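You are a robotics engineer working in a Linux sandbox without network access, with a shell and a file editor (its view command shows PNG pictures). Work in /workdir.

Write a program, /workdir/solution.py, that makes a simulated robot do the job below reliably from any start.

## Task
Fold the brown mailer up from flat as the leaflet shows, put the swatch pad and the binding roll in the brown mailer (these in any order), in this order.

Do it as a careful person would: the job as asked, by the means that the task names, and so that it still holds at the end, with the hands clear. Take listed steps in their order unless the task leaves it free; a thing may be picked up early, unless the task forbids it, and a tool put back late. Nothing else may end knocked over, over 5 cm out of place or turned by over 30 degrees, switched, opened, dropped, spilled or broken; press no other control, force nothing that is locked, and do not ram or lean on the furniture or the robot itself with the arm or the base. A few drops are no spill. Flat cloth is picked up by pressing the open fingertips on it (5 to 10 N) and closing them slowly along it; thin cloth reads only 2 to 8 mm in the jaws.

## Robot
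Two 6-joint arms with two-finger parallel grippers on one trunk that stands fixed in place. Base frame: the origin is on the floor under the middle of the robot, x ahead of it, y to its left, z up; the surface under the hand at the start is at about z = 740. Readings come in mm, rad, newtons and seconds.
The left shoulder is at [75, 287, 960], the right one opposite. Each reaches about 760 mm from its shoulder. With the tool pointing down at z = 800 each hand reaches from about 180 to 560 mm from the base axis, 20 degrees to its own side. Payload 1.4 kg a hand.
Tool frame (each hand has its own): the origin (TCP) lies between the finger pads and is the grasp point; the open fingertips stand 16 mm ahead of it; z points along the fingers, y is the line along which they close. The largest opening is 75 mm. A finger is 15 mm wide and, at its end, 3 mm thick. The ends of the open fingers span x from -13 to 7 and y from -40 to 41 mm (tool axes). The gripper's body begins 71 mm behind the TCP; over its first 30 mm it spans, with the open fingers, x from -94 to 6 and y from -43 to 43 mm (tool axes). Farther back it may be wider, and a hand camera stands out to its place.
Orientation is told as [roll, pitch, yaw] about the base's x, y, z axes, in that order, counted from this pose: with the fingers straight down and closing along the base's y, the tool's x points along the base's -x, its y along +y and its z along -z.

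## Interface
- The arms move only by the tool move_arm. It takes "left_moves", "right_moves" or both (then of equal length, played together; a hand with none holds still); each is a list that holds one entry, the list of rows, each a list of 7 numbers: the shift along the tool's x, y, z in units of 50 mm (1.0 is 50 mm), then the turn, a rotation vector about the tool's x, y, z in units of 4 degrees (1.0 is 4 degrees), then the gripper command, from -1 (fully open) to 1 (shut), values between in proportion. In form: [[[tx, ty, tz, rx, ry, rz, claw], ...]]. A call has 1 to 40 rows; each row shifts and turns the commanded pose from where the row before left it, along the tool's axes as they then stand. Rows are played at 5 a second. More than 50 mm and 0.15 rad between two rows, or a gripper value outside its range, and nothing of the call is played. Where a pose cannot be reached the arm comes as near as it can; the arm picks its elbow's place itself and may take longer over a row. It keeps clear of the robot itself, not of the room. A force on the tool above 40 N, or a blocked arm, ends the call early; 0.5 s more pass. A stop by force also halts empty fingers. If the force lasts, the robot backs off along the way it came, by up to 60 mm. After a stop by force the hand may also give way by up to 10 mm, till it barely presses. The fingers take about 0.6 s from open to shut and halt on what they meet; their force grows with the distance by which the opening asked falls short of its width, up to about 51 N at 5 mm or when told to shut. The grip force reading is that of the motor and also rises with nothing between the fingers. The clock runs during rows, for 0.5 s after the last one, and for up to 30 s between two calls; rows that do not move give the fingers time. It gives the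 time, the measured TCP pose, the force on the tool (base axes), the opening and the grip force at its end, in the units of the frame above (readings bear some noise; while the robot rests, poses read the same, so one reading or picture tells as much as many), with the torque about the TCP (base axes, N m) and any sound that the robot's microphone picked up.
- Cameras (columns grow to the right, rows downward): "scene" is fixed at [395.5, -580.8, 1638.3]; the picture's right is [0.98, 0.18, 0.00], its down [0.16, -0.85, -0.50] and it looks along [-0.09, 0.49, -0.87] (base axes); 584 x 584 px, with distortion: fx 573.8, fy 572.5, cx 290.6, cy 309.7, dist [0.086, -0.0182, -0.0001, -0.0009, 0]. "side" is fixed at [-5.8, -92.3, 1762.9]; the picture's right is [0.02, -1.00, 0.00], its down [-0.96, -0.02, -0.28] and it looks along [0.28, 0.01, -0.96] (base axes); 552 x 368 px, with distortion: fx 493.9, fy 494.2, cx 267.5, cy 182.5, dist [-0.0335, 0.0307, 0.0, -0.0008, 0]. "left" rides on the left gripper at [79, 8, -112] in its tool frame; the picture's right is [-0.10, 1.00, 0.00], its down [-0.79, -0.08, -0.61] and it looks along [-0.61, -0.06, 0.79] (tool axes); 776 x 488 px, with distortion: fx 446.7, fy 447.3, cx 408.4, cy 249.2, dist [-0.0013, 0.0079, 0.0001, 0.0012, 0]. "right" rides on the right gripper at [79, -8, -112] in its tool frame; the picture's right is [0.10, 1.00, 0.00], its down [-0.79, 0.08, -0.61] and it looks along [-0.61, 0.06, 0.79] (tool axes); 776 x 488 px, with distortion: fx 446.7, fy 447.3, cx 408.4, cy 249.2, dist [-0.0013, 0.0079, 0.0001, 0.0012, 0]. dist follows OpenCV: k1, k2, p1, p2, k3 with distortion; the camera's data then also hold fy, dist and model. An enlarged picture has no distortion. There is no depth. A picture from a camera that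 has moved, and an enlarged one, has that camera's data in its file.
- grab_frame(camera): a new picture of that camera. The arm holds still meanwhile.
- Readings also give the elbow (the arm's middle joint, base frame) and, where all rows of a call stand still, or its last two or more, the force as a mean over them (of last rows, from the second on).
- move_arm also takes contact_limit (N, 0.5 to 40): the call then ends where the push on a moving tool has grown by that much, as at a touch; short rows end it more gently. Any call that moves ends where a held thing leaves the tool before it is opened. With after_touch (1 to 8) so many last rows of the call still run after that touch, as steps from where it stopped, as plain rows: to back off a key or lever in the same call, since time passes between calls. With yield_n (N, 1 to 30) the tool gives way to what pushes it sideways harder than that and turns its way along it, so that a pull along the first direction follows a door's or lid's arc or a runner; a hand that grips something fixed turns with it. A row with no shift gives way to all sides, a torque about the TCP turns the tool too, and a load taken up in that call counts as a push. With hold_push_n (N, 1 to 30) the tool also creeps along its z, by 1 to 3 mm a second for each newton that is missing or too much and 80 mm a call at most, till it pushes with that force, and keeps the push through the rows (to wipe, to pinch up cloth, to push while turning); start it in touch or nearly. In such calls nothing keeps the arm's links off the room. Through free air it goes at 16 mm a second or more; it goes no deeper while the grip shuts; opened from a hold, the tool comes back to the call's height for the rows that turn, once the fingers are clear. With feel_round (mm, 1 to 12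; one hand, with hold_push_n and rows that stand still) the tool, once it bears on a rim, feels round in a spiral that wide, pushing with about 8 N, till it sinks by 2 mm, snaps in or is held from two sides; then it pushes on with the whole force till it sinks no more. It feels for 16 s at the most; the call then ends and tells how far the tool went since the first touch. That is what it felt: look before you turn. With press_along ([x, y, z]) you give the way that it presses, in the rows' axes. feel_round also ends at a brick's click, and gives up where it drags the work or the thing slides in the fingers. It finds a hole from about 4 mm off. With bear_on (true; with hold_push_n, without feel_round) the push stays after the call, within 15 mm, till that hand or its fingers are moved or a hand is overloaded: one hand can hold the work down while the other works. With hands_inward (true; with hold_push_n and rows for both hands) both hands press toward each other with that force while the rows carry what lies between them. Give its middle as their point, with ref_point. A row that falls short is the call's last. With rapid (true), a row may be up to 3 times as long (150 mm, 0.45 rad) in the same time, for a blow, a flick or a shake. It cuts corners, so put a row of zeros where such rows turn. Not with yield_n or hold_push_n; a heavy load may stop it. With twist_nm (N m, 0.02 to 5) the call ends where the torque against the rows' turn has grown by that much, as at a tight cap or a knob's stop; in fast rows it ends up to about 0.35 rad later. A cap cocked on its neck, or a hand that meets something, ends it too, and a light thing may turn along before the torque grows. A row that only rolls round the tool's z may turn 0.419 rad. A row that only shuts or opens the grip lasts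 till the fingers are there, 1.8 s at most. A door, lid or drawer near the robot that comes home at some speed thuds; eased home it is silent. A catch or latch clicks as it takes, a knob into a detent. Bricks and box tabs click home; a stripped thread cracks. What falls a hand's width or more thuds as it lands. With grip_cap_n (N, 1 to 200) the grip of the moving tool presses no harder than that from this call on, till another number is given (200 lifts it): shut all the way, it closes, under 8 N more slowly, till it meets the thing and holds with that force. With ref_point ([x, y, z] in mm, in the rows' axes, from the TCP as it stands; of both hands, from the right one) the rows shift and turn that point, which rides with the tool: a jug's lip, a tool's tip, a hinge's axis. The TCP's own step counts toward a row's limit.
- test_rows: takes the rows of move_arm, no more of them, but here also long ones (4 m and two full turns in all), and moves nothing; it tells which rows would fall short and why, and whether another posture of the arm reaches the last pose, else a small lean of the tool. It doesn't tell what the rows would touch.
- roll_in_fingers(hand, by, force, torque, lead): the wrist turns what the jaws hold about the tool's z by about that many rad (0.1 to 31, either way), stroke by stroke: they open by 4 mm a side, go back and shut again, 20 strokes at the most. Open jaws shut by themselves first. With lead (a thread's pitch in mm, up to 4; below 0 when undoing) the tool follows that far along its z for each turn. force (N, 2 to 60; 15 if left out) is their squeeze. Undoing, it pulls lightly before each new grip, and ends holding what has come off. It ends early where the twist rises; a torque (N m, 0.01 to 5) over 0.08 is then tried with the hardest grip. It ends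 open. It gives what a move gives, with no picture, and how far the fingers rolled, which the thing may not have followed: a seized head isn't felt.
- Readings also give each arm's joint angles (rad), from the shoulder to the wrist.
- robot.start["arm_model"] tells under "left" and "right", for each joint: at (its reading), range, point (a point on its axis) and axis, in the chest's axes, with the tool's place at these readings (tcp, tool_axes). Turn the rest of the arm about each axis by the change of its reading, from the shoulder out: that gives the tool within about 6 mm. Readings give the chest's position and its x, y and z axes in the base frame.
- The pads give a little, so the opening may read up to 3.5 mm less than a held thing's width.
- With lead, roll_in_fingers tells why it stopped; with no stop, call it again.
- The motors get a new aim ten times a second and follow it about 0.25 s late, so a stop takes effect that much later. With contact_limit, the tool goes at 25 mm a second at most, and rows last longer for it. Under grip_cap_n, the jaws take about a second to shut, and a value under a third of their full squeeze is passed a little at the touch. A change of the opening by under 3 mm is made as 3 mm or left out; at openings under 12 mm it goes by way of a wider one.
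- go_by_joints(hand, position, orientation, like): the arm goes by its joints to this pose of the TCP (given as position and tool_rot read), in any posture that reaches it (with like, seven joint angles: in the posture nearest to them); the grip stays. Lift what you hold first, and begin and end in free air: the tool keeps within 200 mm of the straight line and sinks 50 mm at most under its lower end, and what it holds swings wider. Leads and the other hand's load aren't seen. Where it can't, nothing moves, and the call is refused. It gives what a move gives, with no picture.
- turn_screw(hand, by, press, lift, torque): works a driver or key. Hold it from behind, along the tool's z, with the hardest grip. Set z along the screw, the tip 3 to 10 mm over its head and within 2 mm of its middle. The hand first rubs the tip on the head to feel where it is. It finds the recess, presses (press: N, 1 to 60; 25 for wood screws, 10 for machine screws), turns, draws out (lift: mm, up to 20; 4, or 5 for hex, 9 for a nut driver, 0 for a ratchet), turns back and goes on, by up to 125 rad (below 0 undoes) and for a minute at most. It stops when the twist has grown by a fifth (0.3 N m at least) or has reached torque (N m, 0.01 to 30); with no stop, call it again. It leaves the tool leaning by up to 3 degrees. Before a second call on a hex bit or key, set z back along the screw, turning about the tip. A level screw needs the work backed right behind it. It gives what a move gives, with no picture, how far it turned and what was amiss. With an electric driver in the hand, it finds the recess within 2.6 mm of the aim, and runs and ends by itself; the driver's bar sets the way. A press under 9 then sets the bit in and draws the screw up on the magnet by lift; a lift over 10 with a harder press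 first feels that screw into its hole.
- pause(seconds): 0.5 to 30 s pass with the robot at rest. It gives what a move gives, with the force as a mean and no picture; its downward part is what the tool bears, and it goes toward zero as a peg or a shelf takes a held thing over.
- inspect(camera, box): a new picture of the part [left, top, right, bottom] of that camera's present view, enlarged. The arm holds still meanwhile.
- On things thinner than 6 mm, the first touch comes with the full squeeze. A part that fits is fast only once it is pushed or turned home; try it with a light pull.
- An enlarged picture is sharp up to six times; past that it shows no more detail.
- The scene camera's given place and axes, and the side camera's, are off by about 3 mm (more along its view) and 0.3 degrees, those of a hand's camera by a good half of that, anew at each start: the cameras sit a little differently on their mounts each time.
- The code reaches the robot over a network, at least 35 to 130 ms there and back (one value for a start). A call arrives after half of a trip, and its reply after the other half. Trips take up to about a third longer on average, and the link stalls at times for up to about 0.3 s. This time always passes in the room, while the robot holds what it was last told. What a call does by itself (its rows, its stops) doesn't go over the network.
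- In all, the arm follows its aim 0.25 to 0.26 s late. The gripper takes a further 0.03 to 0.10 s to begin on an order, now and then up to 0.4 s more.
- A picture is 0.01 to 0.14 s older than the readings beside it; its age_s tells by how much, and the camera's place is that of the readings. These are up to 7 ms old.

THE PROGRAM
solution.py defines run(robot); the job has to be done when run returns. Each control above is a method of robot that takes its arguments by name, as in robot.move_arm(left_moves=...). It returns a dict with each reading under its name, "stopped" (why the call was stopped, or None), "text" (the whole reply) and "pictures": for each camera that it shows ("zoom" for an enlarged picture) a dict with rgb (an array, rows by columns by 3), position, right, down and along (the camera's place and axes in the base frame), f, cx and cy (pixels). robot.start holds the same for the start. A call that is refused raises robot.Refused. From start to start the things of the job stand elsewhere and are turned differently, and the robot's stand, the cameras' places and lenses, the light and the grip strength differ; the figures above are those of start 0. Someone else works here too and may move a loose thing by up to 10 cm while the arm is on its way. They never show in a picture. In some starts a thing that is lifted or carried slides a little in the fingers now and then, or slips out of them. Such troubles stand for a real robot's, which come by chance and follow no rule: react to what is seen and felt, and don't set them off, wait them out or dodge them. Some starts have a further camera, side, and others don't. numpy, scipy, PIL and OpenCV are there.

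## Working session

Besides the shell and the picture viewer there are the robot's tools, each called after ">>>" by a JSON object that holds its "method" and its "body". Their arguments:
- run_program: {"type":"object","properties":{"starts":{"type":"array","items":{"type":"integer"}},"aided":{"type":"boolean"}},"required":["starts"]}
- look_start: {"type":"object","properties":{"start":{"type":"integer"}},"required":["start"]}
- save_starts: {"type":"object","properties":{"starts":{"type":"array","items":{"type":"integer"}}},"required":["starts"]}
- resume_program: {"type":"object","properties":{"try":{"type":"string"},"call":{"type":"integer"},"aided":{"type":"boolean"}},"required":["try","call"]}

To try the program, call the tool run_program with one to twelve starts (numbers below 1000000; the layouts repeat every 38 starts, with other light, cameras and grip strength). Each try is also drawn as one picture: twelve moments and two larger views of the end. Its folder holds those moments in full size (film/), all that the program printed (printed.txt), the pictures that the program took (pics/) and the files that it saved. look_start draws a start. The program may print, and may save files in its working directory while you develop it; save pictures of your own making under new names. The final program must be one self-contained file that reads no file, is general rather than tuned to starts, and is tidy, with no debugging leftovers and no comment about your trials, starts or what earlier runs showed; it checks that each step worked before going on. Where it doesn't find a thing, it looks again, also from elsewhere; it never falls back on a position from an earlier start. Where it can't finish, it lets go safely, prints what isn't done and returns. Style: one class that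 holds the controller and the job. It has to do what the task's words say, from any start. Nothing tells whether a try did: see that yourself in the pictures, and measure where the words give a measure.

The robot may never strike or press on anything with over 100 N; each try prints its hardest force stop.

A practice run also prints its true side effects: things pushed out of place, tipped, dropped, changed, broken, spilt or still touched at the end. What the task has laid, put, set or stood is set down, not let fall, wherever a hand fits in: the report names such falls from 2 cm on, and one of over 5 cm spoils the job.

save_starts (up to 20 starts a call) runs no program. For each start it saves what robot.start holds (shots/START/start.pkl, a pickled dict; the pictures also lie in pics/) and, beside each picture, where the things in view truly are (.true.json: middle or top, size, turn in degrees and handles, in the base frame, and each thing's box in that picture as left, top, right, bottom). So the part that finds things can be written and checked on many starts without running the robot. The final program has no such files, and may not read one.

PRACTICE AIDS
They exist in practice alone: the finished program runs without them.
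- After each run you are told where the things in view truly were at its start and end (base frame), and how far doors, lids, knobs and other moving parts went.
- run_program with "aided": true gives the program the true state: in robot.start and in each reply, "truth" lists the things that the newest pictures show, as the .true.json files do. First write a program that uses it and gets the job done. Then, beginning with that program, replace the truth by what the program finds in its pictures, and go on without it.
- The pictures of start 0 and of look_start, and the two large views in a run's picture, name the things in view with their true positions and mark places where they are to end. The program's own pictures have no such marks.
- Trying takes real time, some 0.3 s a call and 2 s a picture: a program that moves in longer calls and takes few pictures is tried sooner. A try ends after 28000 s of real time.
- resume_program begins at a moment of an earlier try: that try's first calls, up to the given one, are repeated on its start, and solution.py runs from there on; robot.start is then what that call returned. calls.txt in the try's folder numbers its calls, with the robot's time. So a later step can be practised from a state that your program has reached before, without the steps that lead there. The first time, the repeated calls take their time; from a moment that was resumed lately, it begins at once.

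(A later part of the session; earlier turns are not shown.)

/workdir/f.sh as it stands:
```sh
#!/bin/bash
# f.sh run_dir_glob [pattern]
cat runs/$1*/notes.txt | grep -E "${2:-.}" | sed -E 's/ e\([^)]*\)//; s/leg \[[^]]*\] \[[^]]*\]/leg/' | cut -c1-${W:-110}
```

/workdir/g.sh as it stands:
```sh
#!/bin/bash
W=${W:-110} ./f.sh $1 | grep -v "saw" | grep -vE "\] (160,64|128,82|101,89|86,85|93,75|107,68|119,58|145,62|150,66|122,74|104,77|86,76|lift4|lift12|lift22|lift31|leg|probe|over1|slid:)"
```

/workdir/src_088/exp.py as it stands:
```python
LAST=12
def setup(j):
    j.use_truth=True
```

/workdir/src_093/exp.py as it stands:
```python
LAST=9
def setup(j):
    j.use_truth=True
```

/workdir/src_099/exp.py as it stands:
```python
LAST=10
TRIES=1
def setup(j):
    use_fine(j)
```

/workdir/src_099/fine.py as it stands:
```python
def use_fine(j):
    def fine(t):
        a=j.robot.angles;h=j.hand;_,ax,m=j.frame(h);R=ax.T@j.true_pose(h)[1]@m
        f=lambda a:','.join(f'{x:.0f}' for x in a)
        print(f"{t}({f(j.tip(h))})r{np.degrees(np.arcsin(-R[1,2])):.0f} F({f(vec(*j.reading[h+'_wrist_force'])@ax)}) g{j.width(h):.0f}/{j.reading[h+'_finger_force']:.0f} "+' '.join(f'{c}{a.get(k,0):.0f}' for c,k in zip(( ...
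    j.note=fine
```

```bash
cd /workdir; for s in 0 31; do echo "#### $s"; W=140 ./g.sh 114_start$s | grep -vE "\] (down|roll[0-9])"; done
```

```text
#### 0
== stage 0 at 0.0
survey [263.9 109.1  -7.3] gauge [ 0.3 -4.1 -0.5] cpu 28
== stage 1 at 59.9
[60] pose [263.9 109.1  -7.3] 139.4 goal [389. 125.   8.] 6.1: r(186,379,171) F(-2,1,-1) g75/0   
[60] plan 4 [0, (0, 0, 21), array([ 358. , -210.9,    0. ])]: r(186,379,171) F(-2,1,-1) g75/0   
[75] at: r(137,293,7) F(0,1,1) g75/0   
[77] grip: r(137,293,6) F(1,-1,0) g53/24   
[82] over: r(134,305,47) F(-2,-1,0) g53/25   
[88] drag [389. 125.   8.] [(array([ 35. , 132. ,   3.8]), -26), (array([ 35. , 132. ,   3.8]), -26)]: r(134,306,104) F(0,-1,-1) g65/0   
[113] look27 n179 a0.98 : l(-70,217,148) F(1,0,-1) g0/38   
[113] pose [385.4 125.    6.9] 5.8 goal [389. 125.   8.] 4.7: l(-70,217,148) F(1,0,-1) g0/38   
== stage 2 at 112.8
[124] look28 n60 a0.96 : l(-87,63,87) F(2,-1,0) g75/0   
[160] look29 n227 a0.97 front:19/20: l(-68,220,150) F(0,0,-1) g75/0 front=20  
[164] look30 n94 a0.98 : l(85,110,88) F(3,0,0) g75/0   
[191] look31 n71 a0.96 back:15/16: l(64,113,90) F(1,0,-2) g74/0 back=16 Lbe=1  
== stage 3 at 194.7
[207] hold: r(-20,53,7) F(-4,0,14) g0/40   
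[207] look32 n155 a0.96 : l(-69,220,149) F(2,0,0) g74/0   
[212] TROUBLE a move ended early (stopped in row 11 (left hand): the force on the tool passed its limit at 40 N (the readings are from after
[216] look33 n158 a0.96 back:15/16: l(-70,220,150) F(1,1,1) g74/0   
[216] RETRY back: l(-70,220,150) F(1,1,1) g74/0   
[218] look34 n160 a0.96 : l(-70,219,150) F(0,0,0) g74/0   
[222] TROUBLE a move ended early (stopped in row 11 (left hand): the force on the tool passed its limit at 40 N (the readings are from after
[227] look35 n157 a0.95 back:15/16: l(-68,219,149) F(2,1,0) g74/0   
[227] RETRY back: l(-68,219,149) F(2,1,0) g74/0   
[228] look36 n155 a0.96 : l(-69,219,150) F(1,-1,-1) g74/0   
[233] TROUBLE a move ended early (stopped in row 11 (left hand): the force on the tool passed its limit at 40 N (the readings are from after
[237] look37 n159 a0.96 back:15/16: l(-66,215,149) F(3,0,1) g74/0   
[237] RETRY back: l(-66,215,149) F(3,0,1) g74/0   
[240] look38 n156 a0.96 : l(-67,216,148) F(-1,0,0) g74/0   
[244] TROUBLE a move ended early (stopped in row 11 (left hand): the force on the tool passed its limit at 40 N (the readings are from after
[249] look39 n157 a0.96 back:15/16: l(-67,219,149) F(2,0,1) g74/0   
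[249] RETRY back: l(-67,219,149) F(2,0,1) g74/0   
EXC Trouble the crease of the back panel does not stay folded ['lift_back:1657', 'bend:1021']
[249] end: l(-67,219,149) F(2,0,1) g74/0   
[249] end: r(-20,50,6) F(2,0,13) g0/39   
#### 31
== stage 0 at 0.0
survey [409.2 -30.4  18.6] gauge [-13.1  -8.   -1.5] cpu 32
== stage 1 at 64.7
[65] pose [409.2 -30.4  18.6] 81.8 goal [417.  75.   8.] 0.6: r(-138,374,170) F(-2,-1,0) g75/0   
[65] drag [417.  75.   8.] [(array([-35. , 132. ,   3.8]), -26), (array([-35. , 132. ,   3.8]), -26)]: r(-138,374,170) F(-2,-1,0) g75/0   
[95] look25 n138 a0.97 : l(-66,232,149) F(2,-1,0) g0/45   
[95] pose [415.9  61.    7.9] 1.4 goal [417.  75.   8.] 0.3: l(-66,232,149) F(2,-1,0) g0/45   
[95] plan 7 [0, (0, 0, 21), array([ 346. , -256.4,  -30. ])]: l(-66,232,149) F(2,-1,0) g0/45   
[108] at: r(-106,303,6) F(-1,0,0) g74/0   
[110] grip: r(-106,303,6) F(0,0,1) g53/22   
[114] over: r(-114,304,48) F(1,0,-2) g53/22   
== stage 2 at 120.5
[126] look28 n33 a0.93 : l(-87,66,87) F(-1,2,-1) g75/0   
[165] look29 n228 a0.97 front:14/16: l(-71,222,150) F(1,0,1) g75/0   
[169] look30 n82 a0.96 : l(84,113,86) F(-4,2,0) g75/0   
[196] look31 n64 a0.94 back:13/14: l(68,115,89) F(2,-1,-1) g75/0 back=14 Lo=0 Lbe=-0 lid=-2  
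== stage 3 at 199.9
[212] hold: r(-22,50,8) F(-3,1,16) g0/43   
[213] look32 n131 a0.96 : l(-70,221,147) F(0,-1,1) g75/0   
[219] under: l(226,103,42) F(-1,0,0) g75/0   
[225] lift: l(-24,92,114) F(3,0,-2) g75/1 back=117 Lw=5 lid=7  
[234] look33 n0 a0.38 back:62/61: l(144,150,127) F(-2,0,0) g75/0 back=61 Lw=2 lid=1  
== stage 4 at 233.5
[276] look34 n54 a0.66 back:92/88: l(1,214,150) F(1,0,0) g0/42 Rbe=-16 back=88 Lbe=-16 lid=0  
== stage 5 at 283.1
[293] hold: l(15,41,4) F(-1,2,21) g50/0  M[ 3 -1  0] 
[293] look35 n94 a0.93 front:15/16: r(-76,217,149) F(-1,0,0) g0/44   
EXC TypeError 'NoneType' object is not subscriptable ['raise_front:1665', 'bend:1013', 'raise_front_wall:1164', 'land:835', 'drawn_back:119'
[298] end: l(12,43,4) F(0,2,22) g50/0   
[298] end: r(-135,82,100) F(0,0,0) g0/44   
```

```bash
cd /workdir; for s in 11 20; do echo "#### $s"; W=125 ./g.sh 114_start$s | grep -vE "\] (down|roll[0-9])"; done
```

```text
#### 11
== stage 0 at 0.0
survey [295.1 265.8  -3.9] gauge [10.3 -3.8 -0.7] cpu 29
== stage 1 at 63.1
[63] pose [295.1 265.8  -3.9] 97.4 goal [417.  205.   10.5] 1.9: r(132,391,130) F(1,-1,0) g75/0   
[63] plan 233 [12, (0, 0, 21), array([348. , -88.2, 120. ])]: r(132,391,130) F(1,-1,0) g75/0   
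[76] at: r(143,255,8) F(0,0,1) g75/0   
[78] grip: r(142,254,8) F(0,-1,2) g52/24   
[83] over: r(76,348,48) F(2,-2,-1) g52/24   
[91] drag [417.  205.   10.5] [(array([-35. , 132. ,   3.8]), -26), (array([-35., 132.,   5.]), -26)]: r(83,359,102) F(2,-2,0
[119] look27 n162 a0.97 : l(-66,203,149) F(1,0,0) g0/35   
[119] pose [394.2 214.1   5.7] 6.4 goal [417.  205.   10.5] 0.5: l(-66,203,149) F(1,0,0) g0/35   
[119] drag [417.  205.   10.5] [(array([-35. , 132. ,   3.8]), -26), (array([-35., 132.,   5.]), -26)]: l(-66,203,149) F(1,0,
[149] look28 n177 a0.98 : l(-69,215,147) F(-1,-1,0) g0/36   
[149] pose [411.3 206.9   9. ] 2.0 goal [417.  205.   10.5] 0.5: l(-69,215,147) F(-1,-1,0) g0/36   
[149] plan 330 [0, (0, 0, 21), array([322. , -92.2,   0. ])]: l(-69,215,147) F(-1,-1,0) g0/36   
[163] at: r(-108,275,8) F(0,0,0) g74/0   
[166] grip: r(-108,274,8) F(1,0,0) g52/25   
[171] over: r(-135,282,48) F(0,0,-1) g52/24   
== stage 2 at 178.1
[183] look31 n69 a0.94 : l(-86,65,88) F(1,0,1) g75/0   
[212] TROUBLE a move ended early (stopped in row 2 (left hand): the force on the tool passed its limit at 40 N (the readings 
[217] look32 n245 a0.97 front:19/20: l(-81,222,143) F(1,1,1) g75/0   
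[220] look33 n97 a0.95 : l(85,111,86) F(-3,1,0) g75/0   
[244] look34 n99 a0.93 back:0/0: l(68,115,89) F(1,0,-1) g75/0   
[244] RETRY back: l(68,115,89) F(1,0,-1) g75/0   
[247] look35 n108 a0.95 : l(84,109,85) F(-3,1,0) g75/0   
[271] TROUBLE the mailer has moved: l(67,111,89) F(2,0,-1) g75/0  M[-22   0   1] 
[278] look37 n212 a0.96 back:0/-0: l(-44,220,151) F(0,0,0) g75/0   
[278] RETRY back: l(-44,220,151) F(0,0,0) g75/0   
[284] look38 n92 a0.95 : l(83,114,89) F(-2,0,1) g75/0   
[304] look39 n106 a0.94 back:-0/0: l(68,114,92) F(0,-1,-1) g75/0   
[304] RETRY back: l(68,114,92) F(0,-1,-1) g75/0   
[306] look40 n94 a0.95 : l(82,113,88) F(-3,1,0) g75/0   
[334] look41 n70 a0.93 back:14/15: l(75,117,92) F(0,0,-2) g75/0 Lo=0 Lbe=1 back=15  
== stage 3 at 338.8
[352] hold: r(-27,50,-1) F(3,-3,7) g0/31   
[352] look42 n154 a0.96 : l(-67,220,153) F(0,1,0) g75/0   
[359] under: l(227,103,45) F(4,2,-1) g75/0   H(1,3,8) 
[364] lift: l(-21,91,116) F(2,0,0) g75/0 Lw=4 back=112 lid=7 M[-5  2  3] H(-1,1,10) 
[373] look43 n0 a0.42 back:60/58: l(145,152,130) F(-1,0,2) g75/0 Lw=2 back=58 lid=1 M[-5  2  3] H(0,1,9) 
== stage 4 at 373.4
[417] look44 n44 a0.45 back:92/85: l(13,211,152) F(2,1,0) g0/35 Lbe=-10 back=85 Rbe=-10 M[-5  2  2] H(0,1,10) 
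== stage 5 at 426.1
[436] hold: l(21,44,7) F(1,-1,15) g50/0  M[-1  1  2] 
[437] look45 n92 a0.93 front:19/20: r(-76,220,150) F(0,0,0) g0/31   
EXC TypeError 'NoneType' object is not subscriptable ['raise_front:1665', 'bend:1013', 'raise_front_wall:1164', 'land:835', '
[442] end: l(23,42,7) F(1,-2,16) g50/0   
[442] end: r(-134,79,99) F(2,-2,0) g0/31   
#### 20
== stage 0 at 0.0
survey [435.  243.9  17.9] gauge [  8.9 -16.   -1.9] cpu 30
== stage 1 at 64.5
[64] pose [435.  243.9  17.9] 7.9 goal [417.  205.   10.5] 1.6: r(-157,370,130) F(-3,1,0) g75/0   
[64] plan 28 [0, (-45, 0, 21), array([ 438. , -126.1,   60. ])]: r(-157,370,130) F(-3,1,0) g75/0   
[76] at: r(-96,264,10) F(0,0,0) g75/0   
[79] grip: r(-96,264,9) F(-1,1,1) g53/21   
[84] over: r(-124,343,53) F(2,-6,4) g53/21   
[98] TROUBLE something is in the way: r(-97,263,83) F(3,-1,0) g64/0   
[110] plan 28 [0, (-45, 0, 21), array([ 426. , -124.1,    0. ])]: r(-201,282,169) F(2,0,1) g75/0   
[116] at: r(-95,265,10) F(0,1,0) g75/0   
[119] grip: r(-95,265,8) F(0,0,1) g53/21   
[122] over: r(-121,344,51) F(-1,-2,0) g53/21   
[129] drag [417.  205.   10.5] [(array([-35. , 132. ,   3.8]), -26), (array([-35. , 132. ,   6.2]), -26)]: r(-125,344,107) F(
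[154] look30 n165 a0.81 : l(-72,218,150) F(0,1,-1) g0/36   
[154] pose [419.5 207.8  10.8] 0.5 goal [417.  205.   10.5] 0.5: l(-72,218,150) F(0,1,-1) g0/36   
== stage 2 at 153.5
[161] look31 n43 a0.88 : l(-86,60,87) F(-2,1,1) g75/0  M[-1 -4  0] 
[194] look32 n202 a0.85 front:20/20: l(-69,225,150) F(0,1,1) g75/0 front=20  
[198] look33 n66 a0.91 : l(83,112,87) F(-3,0,1) g75/0   
[224] look34 n80 a0.77 back:0/0: l(63,114,91) F(3,-1,-1) g75/0   
[224] RETRY back: l(63,114,91) F(3,-1,-1) g75/0   
[226] look35 n65 a0.91 : l(83,111,87) F(-4,1,0) g75/0   
[249] look36 n83 a0.76 back:-0/0: l(67,114,92) F(2,1,-2) g74/0   
[249] RETRY back: l(67,114,92) F(2,1,-2) g74/0   
[252] look37 n68 a0.92 : l(83,112,87) F(-4,1,0) g74/0   
[283] look38 n79 a0.82 back:9/10: l(75,115,92) F(1,0,-1) g74/0   
[283] RETRY back: l(75,115,92) F(1,0,-1) g74/0   
[285] look39 n65 a0.75 : l(74,112,92) F(-1,1,0) g74/0   
[317] look40 n71 a0.84 back:11/12: l(74,116,92) F(2,-1,-2) g74/0   
== stage 3 at 321.3
[334] hold: r(-22,50,2) F(2,-3,9) g0/41   
[335] look41 n154 a0.74 : l(-71,220,150) F(0,1,0) g74/0   H(1,2,8) 
[341] under: l(226,101,42) F(2,1,-1) g74/0   H(1,3,10) 
[347] lift: l(-23,90,115) F(1,-1,0) g75/1 back=112 Lw=4 lid=7 M[-6  2  3] H(0,1,11) 
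[356] look42 n0 a0.57 back:60/58: l(144,150,129) F(-3,-3,2) g74/0 back=58 Lw=2 lid=1 M[-6  2  3] H(0,1,10) 
== stage 4 at 356.2
[400] look43 n47 a0.39 back:85/83: l(8,209,150) F(3,2,0) g0/42 back=83 Lbe=-1 Rbe=-1 lid=0 M[-8  3  2] 
== stage 5 at 408.2
[418] hold: l(21,39,8) F(-2,2,24) g50/0  M[-5  2  2] 
[419] look44 n62 a0.88 front:17/20: r(-72,220,148) F(0,0,-1) g0/42   
EXC TypeError 'NoneType' object is not subscriptable ['raise_front:1665', 'bend:1013', 'raise_front_wall:1164', 'land:835', '
[423] end: l(24,37,8) F(-2,2,24) g50/0   
[423] end: r(-134,81,99) F(3,-1,1) g0/41   
```

```bash
cd /workdir; ls; wc -l src/*.py; cat b.sh; cat src/exp.py
```

```text
b.sh
cal.py
caldata.py
cho.py
dev.py
dry.py
e.py
e1_.py
ed.py
f.sh
fits.pkl
g.sh
geo.py
grid0.pkl
grid1.pkl
layouts.pkl
lib.py
mk.sh
mont.py
n.sh
o1.txt
o2.txt
off.py
pics
r.sh
runs
scan0.pkl
scan1.pkl
sh.py
shots
smoke.py
solution.py
src
src_088
src_093
src_099
start0
sweep.pkl
t1.py
t10.py
t11.py
t12.py
t13.py
t14.py
t15.py
t16.py
t17.py
t18.py
t19.py
t2.py
t20.py
t21.py
t22.py
t23.py
t24.py
t25.py
t26.py
t27.py
t3.py
t30.py
t31.py
t32.py
t33.py
t34.py
t35.py
t36.py
t37.py
t38.py
t39.py
t4.py
t40.py
t41.py
t42.py
t43.py
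t44.py
t5.py
t50.py
t51.py
t52.py
t6.py
t60.py
t61.py
t62.py
t63.py
t64.py
t65.py
t66.py
t67.py
t68.py
t69.py
t7.py
t70.py
t71.py
t72.py
t73.py
t74.py
t75.py
t76.py
t77.py
t78.py
t79.py
t8.py
t80.py
t81.py
t82.py
t9.py
top.py
v
vis.py
  274 src/a2_eye.py
  127 src/a3_room.py
  210 src/a_head.py
  266 src/b_arm.py
  110 src/c_see.py
  375 src/d_job.py
  377 src/e_pack.py
    3 src/exp.py
    6 src/fine.py
  104 src/harness.py
 1852 total
cat src/a_head.py src/a2_eye.py src/a3_room.py src/b_arm.py src/c_see.py src/d_job.py src/e_pack.py src/harness.py src/fine.py src/exp.py > solution.py
LAST=15
def setup(j):
    pass
```

```bash
cd /workdir; cat src/d_job.py
```

```text
    # ---- Trying and checking

    def park(self, hand):
        self.travel(hand, self.within_reach(hand, OVERVIEW))

    def review(self, hand, *creases):
        """Looks at the whole mailer from the hand's parking place."""
        self.park(hand)
        self.look(hand, *creases, far=120)

    def withdraw(self, hand):
        """Lets go, and draws the hand back along its fingers and up."""
        self.take_stock(hand)
        if self.reading[f'{hand}_finger_force'] > 5 and self.width(hand) > 2:
            self.grip(hand, min(self.width(hand) + 14, JAWS), grip_cap_n=200)
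        origin, axes, _ = self.frame(hand)
        for back, height in ((45, 70), (25, 120)):
            point = self.tip(hand) - back * self.aim[hand][1][:, 2] @ axes
            with suppress(Trouble):
                self.move(hand, Step(np.maximum(point, (-999, -999, height)), speed=15))

    def bend(self, hand, crease, least, action, *details):
        """Repeats an action till a crease is seen to stay at that angle at least."""
        for _ in range(4):
            try:
                action(hand, *details)
            except Trouble as trouble:
                self.note(f'TROUBLE {trouble}')
                self.withdraw(hand)
                self.review(hand, crease)
            if self.angles[crease] >= least:
                return
            self.note(f'RETRY {crease}')
        raise Trouble(f'the crease of the {crease} panel does not stay folded')

    def hold(self, hand, spot, turn, opening=50, pull=(0, 0)):
        """Pins the mailer's floor to the table with the fingertips."""
        point = vec(*spot, CARD + 2)
        self.travel(hand, Step(point + (-30, 10, 85), tool(*turn), opening))
        self.land(hand, Step(point, tool(*turn)))
        self.move(hand, Step(self.tip(hand), push=(*pull, -18 if opening else -13), rows=3))
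        self.note('hold')

    def unhold(self, hand):
        origin, axes, _ = self.frame(hand)
        place, turn = self.aim[hand]
        point = (place + turn @ TIP - origin) @ axes
        self.move(hand, Step(point, rows=4), Step(point + 8 * UP, speed=5),
                  Step(point + (-30, 10, 85)))
        self.park(hand)

    # ---- Front and back wall

    def crease_wall(self, hand, wall):
        """Breaks a wall's crease: one finger stands on the blank, the other lifts the rim."""
        s, v, lean, height, top = (1, 113, -7, 55.5, 35) if wall == 'back' else (-1, 65, 0, 58, 33)
        rest = np.radians(max(self.angles.get(wall, 0), 0))
        ahead, rim = 69.8 - height * np.cos(rest), height * np.sin(rest)

        def step(roll, squeeze=None, push=(0, 0), above=0):
            sin, cos = np.sin(np.radians(roll)), np.cos(np.radians(roll))
            gap = JAWS if squeeze is None else ahead * cos - 1.5 + np.sqrt(
                height ** 2 - (min(rim, 4) + ahead * sin) ** 2)
            return Step(vec(s * (64 - ahead - above * sin), v, CARD + 2 + above * cos) + offset,
                        tool(-90, -s * roll, lean), gap - (squeeze or 0),
                        (-s * push[0], 0, -push[1]), (0, -s * gap / 2, 16), rows=3)

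        def standing():
            return self.tip(hand, (0, -s * self.width(hand) / 2, 16))

        def regulated(down):
            return down + np.clip(31 - self.bearing(hand), -5, 5)

        first, offset = np.degrees(np.arcsin(rim / 71)) + 2.5, np.zeros(3)
        self.travel(hand, step(first, above=80))
        self.look(hand)
        spot = step(first).point
        for _ in range(4):
            self.move(hand, step(first, above=12), step(first)._replace(speed=4),
                      step(first, None, (0, 22)))
            self.note(f'down {first:.0f} {standing()}')
            miss = (spot - standing()) * (1, 1, 0)
            if abs(miss[0]) < 2.5 and abs(miss[1]) < 6:
                break
            self.move(hand, step(first), step(first, above=12))
            offset += 0.8 * miss
        down, catches = regulated(22), 0
        for first in np.arange(first, first - 11, -1.2):
            self.move(hand, step(first, None, (0, down)), step(first, 9, (0, down)),
                      step(first, 9, (0, down)), grip_cap_n=20 if rim < 3 else 14)
            self.note(f'probe{first:.1f} {standing()}')
            catches += self.reading[f'{hand}_finger_force'] > 7
            if catches == 2 + (rim > 3) or abs(standing() - spot)[0] > 7:
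                break
        for roll in np.linspace(first, top, 6)[1:] if catches else ():
            down = regulated(down)
            self.move(hand, step(roll, 18, (min(3 + roll / 8, 6), down)),
                      grip_cap_n=min(22.5 - roll / 3, 21 if rim < 3 else 16))
            self.note(f'roll{roll:.0f} {standing()}')
            if self.width(hand) < 54:
                break
            first = roll
        self.wait(4)
        self.move(hand, step(first, None, (0, 6)), step(15, None, (0, 3)), step(15, above=80),
                  grip_cap_n=200)
        self.angles[wall] = 14
        self.look(hand, wall) if wall == 'back' else self.review(hand, wall)

    def overfold(self, hand, wall, v):
        """Presses a wall on till its ears bear on the blank, and waits till its crease has set."""
        s = 1 if wall == 'back' else -1
        _, axes, mirror = self.frame(hand)
        turn = axes.T @ self.aim[hand][1] @ mirror
        for angle, force in ((136, 6), (142, 8), (146, 10), (149, 12), (149, 12)):
            u, _, z = self.tip(hand)
            radius = np.clip(np.hypot(u - 64 * s, z), 34, 54)
            point = touch([wall], {wall: angle}, (s * (64 + radius), v), turn)
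            outward, _, normal = fold({wall: angle})[wall][0].T
            self.move(hand, Step(point, push=force * normal + s * outward * (44 - radius) / 4,
                                 speed=3, rows=3))
            self.note(f'over{angle}')
        self.wait(15)
        self.angles.update({wall: 88, **{f'{side} {wall} ear': -20 - 8 * s for side in HANDS}})

    def lift_lid(self, hand):
        """Takes the lid's wing between the open fingers and swings the back wall up with it."""
        def under(angle, push=2, out=0, above=0):
            # Wall angle, the tool's yaw, roll and twist.
            yaw, roll, twist = blend(angle, [(10, 38, 68, 10), (35, 32, 76, 25), (50, 28, 75, 38),
                                             (70, 20, 68, 52), (90, 14, 62, 65), (120, 15, 62, 72)])
            turn, shift = fold({'back': angle})['back']
            return Step(turn @ (198, 142 + out, 0) + shift + above * UP,
                        tool(yaw, roll) @ spin((0, 0, twist)), JAWS, push * turn[:, 2],
                        (5.5, JAWS / 2, -24), 12)

        self.review(hand)
        first = max(self.angles['back'] - 4, 9.5)
        self.travel(hand, under(first, 0, 60, 80))
        self.move(hand, under(first, 0, 50, 10), under(first, 0, 40), under(first, 0))
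        self.note('under')
        self.move(hand, *map(under, np.linspace(first + 8, 120, 12)))
        self.note('lift')
        self.wait(4)
        self.move(hand, *(under(angle, 0) for angle in range(110, 50, -10)), under(55, 0, 60))
        self.angles['back'] = 60
        self.look(hand, 'back', locate=False)

    def raise_back_wall(self, hand):
        def behind(angle, push=1.5, out=0):
            # Wall angle, the tool's yaw, roll and lean, the spot of the card under the tip.
            *turn, u, v = blend(angle, [(45, 35, 52, 0, 200, 108), (70, 25, 45, 0, 200, 108),
                                        (90, 10, 30, 5, 190, 102), (110, -20, 22, 8, 150, 80),
                                        (125, -55, 22, 10, 112, 62), (132, -70, 22, 10, 108, 60)])
            turn, normal = tool(*turn), fold({'back': angle})['back'][0][:, 2]
            point = touch(['back', 'lid', 'left wing'], {'back': angle}, (u, v), turn)
            return Step(point + (0, out, 0), turn, 0, push * normal, speed=12)

        first = self.angles['back'] - 8
        self.travel(hand, behind(first, 0, 65))
        self.move(hand, behind(first, 0), *map(behind, np.linspace(first + 5, 132, 16)))
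        self.overfold(hand, 'back', 60)
        self.move(hand, *(behind(angle, 0) for angle in range(140, 70, -5)), behind(75, 0, 70))
        self.travel(hand, Step((0, 210, 150), tool(-30, 10, 15)))
        self.look(hand, 'back')

    @staticmethod
    def behind_front_wall(angle, push=3):
        turn, normal = tool(-90, -20, 31), fold({'front': angle})['front'][0][:, 2]
        return Step(touch(['front'], {'front': angle}, (-108, 67), turn), turn, 0, push * normal,
                    speed=10)

    def raise_front_wall(self, hand):
        behind = self.behind_front_wall
        self.review(hand, 'front')
        first = self.angles['front']
        self.travel(hand, Step((-135, 80, 100), behind(0).turn, 0))
        low = max(self.land(hand, Step(vec(-136, 67, 0))), -1) + 2.5
        self.note(f'land {low:.1f}')
        self.move(hand, Step((-136, 67, low), rows=3))
        for u, push in ((-124, 0), (-120, 1), (-116, 3), (-115, 5)):
            self.move(hand, behind(30, push)._replace(point=vec(u, 67, low), rows=3))
        self.note('under')
        self.follow(hand, *([behind(angle, 5) for angle in range(last - 15, last + 1, 5)]
                            for last in (45, 70, 90, 110, 130)))
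        self.overfold(hand, 'front', 67)
        self.move(hand, *(behind(angle, 0) for angle in range(140, 60, -10)), Step((-95, 90, 100)))
        self.review(hand, 'front')

    def square_front_wall(self, hand):
        """Pushes the front wall upright again, so that its ears sink below the sides' tops."""
        behind = self.behind_front_wall
        above = self.within_reach(hand, Step(behind(62).point + (0, 25, 70), behind(62).turn, 0))
        self.travel(hand, above)
        self.move(hand, behind(62, 0))
        self.follow(hand, [behind(80, 0), behind(97)], [behind(97)], [behind(97)])
        self.wait(3)
        self.move(hand, behind(75, 0), above)
        self.angles['front'] = 85
        self.review(hand, 'front')

    # ---- Ears

    def fold_ear(self, hand, wall):
        name, ear, s = f'{hand} {wall} ear', f'left {wall} ear', 1 if wall == 'back' else -1
        table = EAR_PATHS[hand, wall]

        def on_ear(angle, push=3):
            *turn, along, up = blend(angle, table)
            turn, angles = tool(*turn), {wall: self.angles[wall], ear: angle}
            return Step(touch([ear], angles, (s * (64 + up), 100 + along), turn), turn, 0,
                        push * fold(angles)[ear][0][:, 2], speed=10)

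        first = table[0][0]
        if wall == 'back':
            self.travel(hand, drawn_back(on_ear(first, 0), 95, 25))
            self.look(hand, name)
            first = min(first, self.angles[name] - 16)
        else:
            self.travel(hand, drawn_back(on_ear(first, 0), 35, 60))
        self.move(hand, drawn_back(on_ear(first, 0), 30, 10), on_ear(first, 0))
        self.note('behind')
        self.follow(hand, *([on_ear(last - 12), on_ear(last)] for last in range(-12, 140, 24)),
                    [on_ear(146)], [on_ear(153)], [on_ear(155)])
        self.wait(12)
        self.note('held')
        end = on_ear(72, 0)
        self.move(hand, *(on_ear(angle, 0) for angle in (145, 130, 115, 100, 85)), end,
                  drawn_back(end, 50, 10), self.within_reach(hand, drawn_back(end, 75, 35)))
        self.angles[name] = 90
        if wall == 'back':
            self.look(hand, name, locate=False)
        self.review(hand, *[name] * (wall == 'front'))

    # ---- Side walls

    def side_step(self, hand, v, z, roll, opening, finger=0, push=(0, 0), shift=0, **more):
        """A step across a side wall, with the least lean toward the robot that the reach allows."""
        for lean in range(14, 52, 3):
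            u = -15 + (lean - 14) / 2
            if self.room(hand, [Step((u, *spot), tool(0, 0, lean))
                                for spot in ((92, 66), (92, 10), (66, 66))]) > 15:
                break
        return Step(vec(u + shift, v, z + 5.5 * np.sin(np.radians(lean))), tool(0, roll, lean),
                    opening, vec(0, *push), (0, finger * opening / 2, 16), **more)

    def raise_side(self, hand):
        """Bends a side up off the table by its rim, gets a finger under it and swings it up."""
        def step(v, z, roll, *push, **more):
            return self.side_step(hand, v, z, roll, JAWS, 1, push or (0, 0), **more)

        self.travel(hand, step(225, 90, 12))
        self.look(hand)
        table = max(self.land(hand, step(236, 0, 12)), -3)
        self.move(hand, step(236, table, 12, 0, -6))
        for _ in range(4):
            self.move(hand, step(225, table, 12, -11, -7, speed=2, rows=3))
            self.note(f'rim {table:.1f}')
            if abs(self.bearing(hand) - 7) < 3:
                break
            table += (self.bearing(hand) - 7) / 5
        low = self.tip(hand)[2]
        for z in (4, 12, 22, 31, 38, 43, 47, 50, 53, 56):
            self.move(hand, step(163 + np.sqrt(62 ** 2 - z ** 2), table + z, 12,
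                                 -max(9 - z / 16, 6.5), 0, rows=2))
            self.note(f'lift{z}')
            if self.tip(hand)[2] > low + 45.5:
                break
        self.wait(4)
        self.note('held')
        self.move(hand, step(222, 42, 20, speed=8), step(245, 35, 38, speed=10))
        self.note('free')
        table = self.land(hand, step(240, 0, 38))
        self.move(hand, step(238, table + 4, 38, rows=3), step(214, table + 4, 38, -2, 0, speed=4))
        self.note(f'under {table:.1f}')
        if self.tip(hand, (0, JAWS / 2, 16))[1] > 219:
            self.move(hand, step(238, table + 5, 38, speed=6))
            raise Trouble('the finger does not get under the side')
        self.move(hand, *(step(v, z, 38, speed=8)
                          for v, z in ((210, 16), (190, 42), (166, 62), (133, 79), (102, 88))))
        self.note('up')
        self.wait(5)
        self.move(hand, step(150, 78, 38, speed=12), step(215, 60, 38, speed=14), step(235, 95, 38))
        self.angles.update({f'{hand} outer': 44, f'{hand} top': 10, f'{hand} inner': 4})
        self.review(hand, f'{hand} outer')

    def trace(self, hand, finger, *path):
        """Leads a fingertip across a side: each entry is its v and z, roll, opening and push."""
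        for v, z, roll, opening, *push in path:
            self.move(hand, self.side_step(hand, v, z, roll, opening, finger, push, speed=7, rows=3))
            self.note(f'{v},{z}')

    def crease_top(self, hand):
        """Breaks a side's top crease over the ears, and folds it on with the side leaning out."""
        step = partial(self.side_step, hand)
        self.travel(hand, step(230, 92, 40, 13, 1))
        self.move(hand, step(205, 55, 45, 13, -1))
        self.trace(hand, -1, (160, 64, 42, 13, -1, 0), (128, 82, 36, 13, -2, 0),
                   (101, 89, 30, 13, -3, 0), (86, 85, 20, 13, -3, -2), (76, 77, 10, 13, -2, -3),
                   (93, 75, 10, 13, 0, -3), (107, 68, 10, 13, 1, -3), (119, 58, 10, 13, 1, -3),
                   (129, 47, 10, 13, 0, -3))
        self.wait(5)
        self.note('held')
        self.trace(hand, -1, (145, 62, 15, 13, 0, 0), (175, 70, 25, 13, 0, 0))
        self.angles.update({f'{hand} outer': 35, f'{hand} top': 60, f'{hand} inner': 8})

    def roll_side(self, hand):
        """Pushes a side upright between the open fingertips and rolls its inner wall over."""
        step = partial(self.side_step, hand)
        self.move(hand, step(185, 115, 45, self.opening[hand], -1), step(175, 66, 50, 66, -1, rows=4))
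        self.trace(hand, -1, (150, 66, 50, 66, 0, 0), (122, 74, 50, 64, -1, 0),
                   (104, 77, 50, 57, -2, 0), (86, 76, 46, 50, -3, 0), (68, 70, 34, 45, -4, -1),
                   (67, 59, 22, 43, -3, -4), (69, 43, 12, 37, -2, -4), (73, 30, 0, 33, -1, -2),
                   (85, 23, 0, 22, 0, 0))

    def pinch_side(self, hand):
        """Squeezes a side shut and draws its inner wall down, so that the tabs enter the slots."""
        for z in (18, 13, 11):
            self.move(hand, Step(self.tip(hand), push=-8 * UP, rows=2))
            self.grip(hand, 0, grip_cap_n=200)
            self.wait(1)
            self.note('pinch')
            if self.width(hand) < 11:
                break
            self.move(hand, Step(self.tip(hand), rows=2))
            self.grip(hand, self.width(hand) + 11)
            self.move(hand, self.side_step(hand, 99, z, 0, self.opening[hand], speed=5, rows=2))
        if not 6 < self.width(hand) < 11:
            raise Trouble('the side is not between the fingers')
        clicks = self.clicks
        self.move(hand, Step(self.tip(hand), rows=2))
        self.grip(hand, 13)
        self.grip(hand, 6.5, grip_cap_n=26)
        self.note('regrip')
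        for cap in (26, 22, 19, 17, 15, 13):
            if self.clicks >= clicks + 2 or self.tip(hand)[2] < 13:
                break
            self.move(hand, Step(self.tip(hand), push=-28 * UP, rows=3), grip_cap_n=cap)
            self.note(f'slide{cap}')
        self.move(hand, Step(self.tip(hand), rows=3))
        self.grip(hand, 26, grip_cap_n=200)
        self.move(hand, self.side_step(hand, 100, 78, 0, 26))

    def press_side(self, hand, shift):
        step = partial(self.side_step, hand, shift=shift)
        self.move(hand, step(100, 78, 0, 0, rows=4))
        self.land(hand, step(99, 62, 0, 0))
        for force in (14, 22):
            self.move(hand, Step(self.tip(hand), push=-force * UP, rows=3))
            self.note(f'press{force}')
        self.move(hand, step(99.5, 66, 0, 0, rows=3), step(100, 82, 0, 0))

    def close_side(self, hand):
        """Rolls a side shut and presses it down till both its tabs have clicked home."""
        home = self.clicks + 2
        self.crease_top(hand)
        for _ in range(4):
            try:
                self.roll_side(hand)
                self.pinch_side(hand)
                self.press_side(hand, 0)
                if self.clicks == home - 1:
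                    self.press_side(hand, 25)
                self.move(hand, self.side_step(hand, 130, 130, 10, 0))
            except Trouble as trouble:
                self.note(f'TROUBLE {trouble}')
                self.withdraw(hand)
            angles = (90, 90, 90) if self.clicks >= home else (50, 37, 70)
            self.angles.update(zip((f'{hand} outer', f'{hand} top', f'{hand} inner'), angles))
            self.review(hand)
            if self.clicks >= home:
                self.angles.update(front=88, back=88)
                return
            self.note('RETRY side')
        raise Trouble(f'the tabs of the {hand} side do not click home')
```

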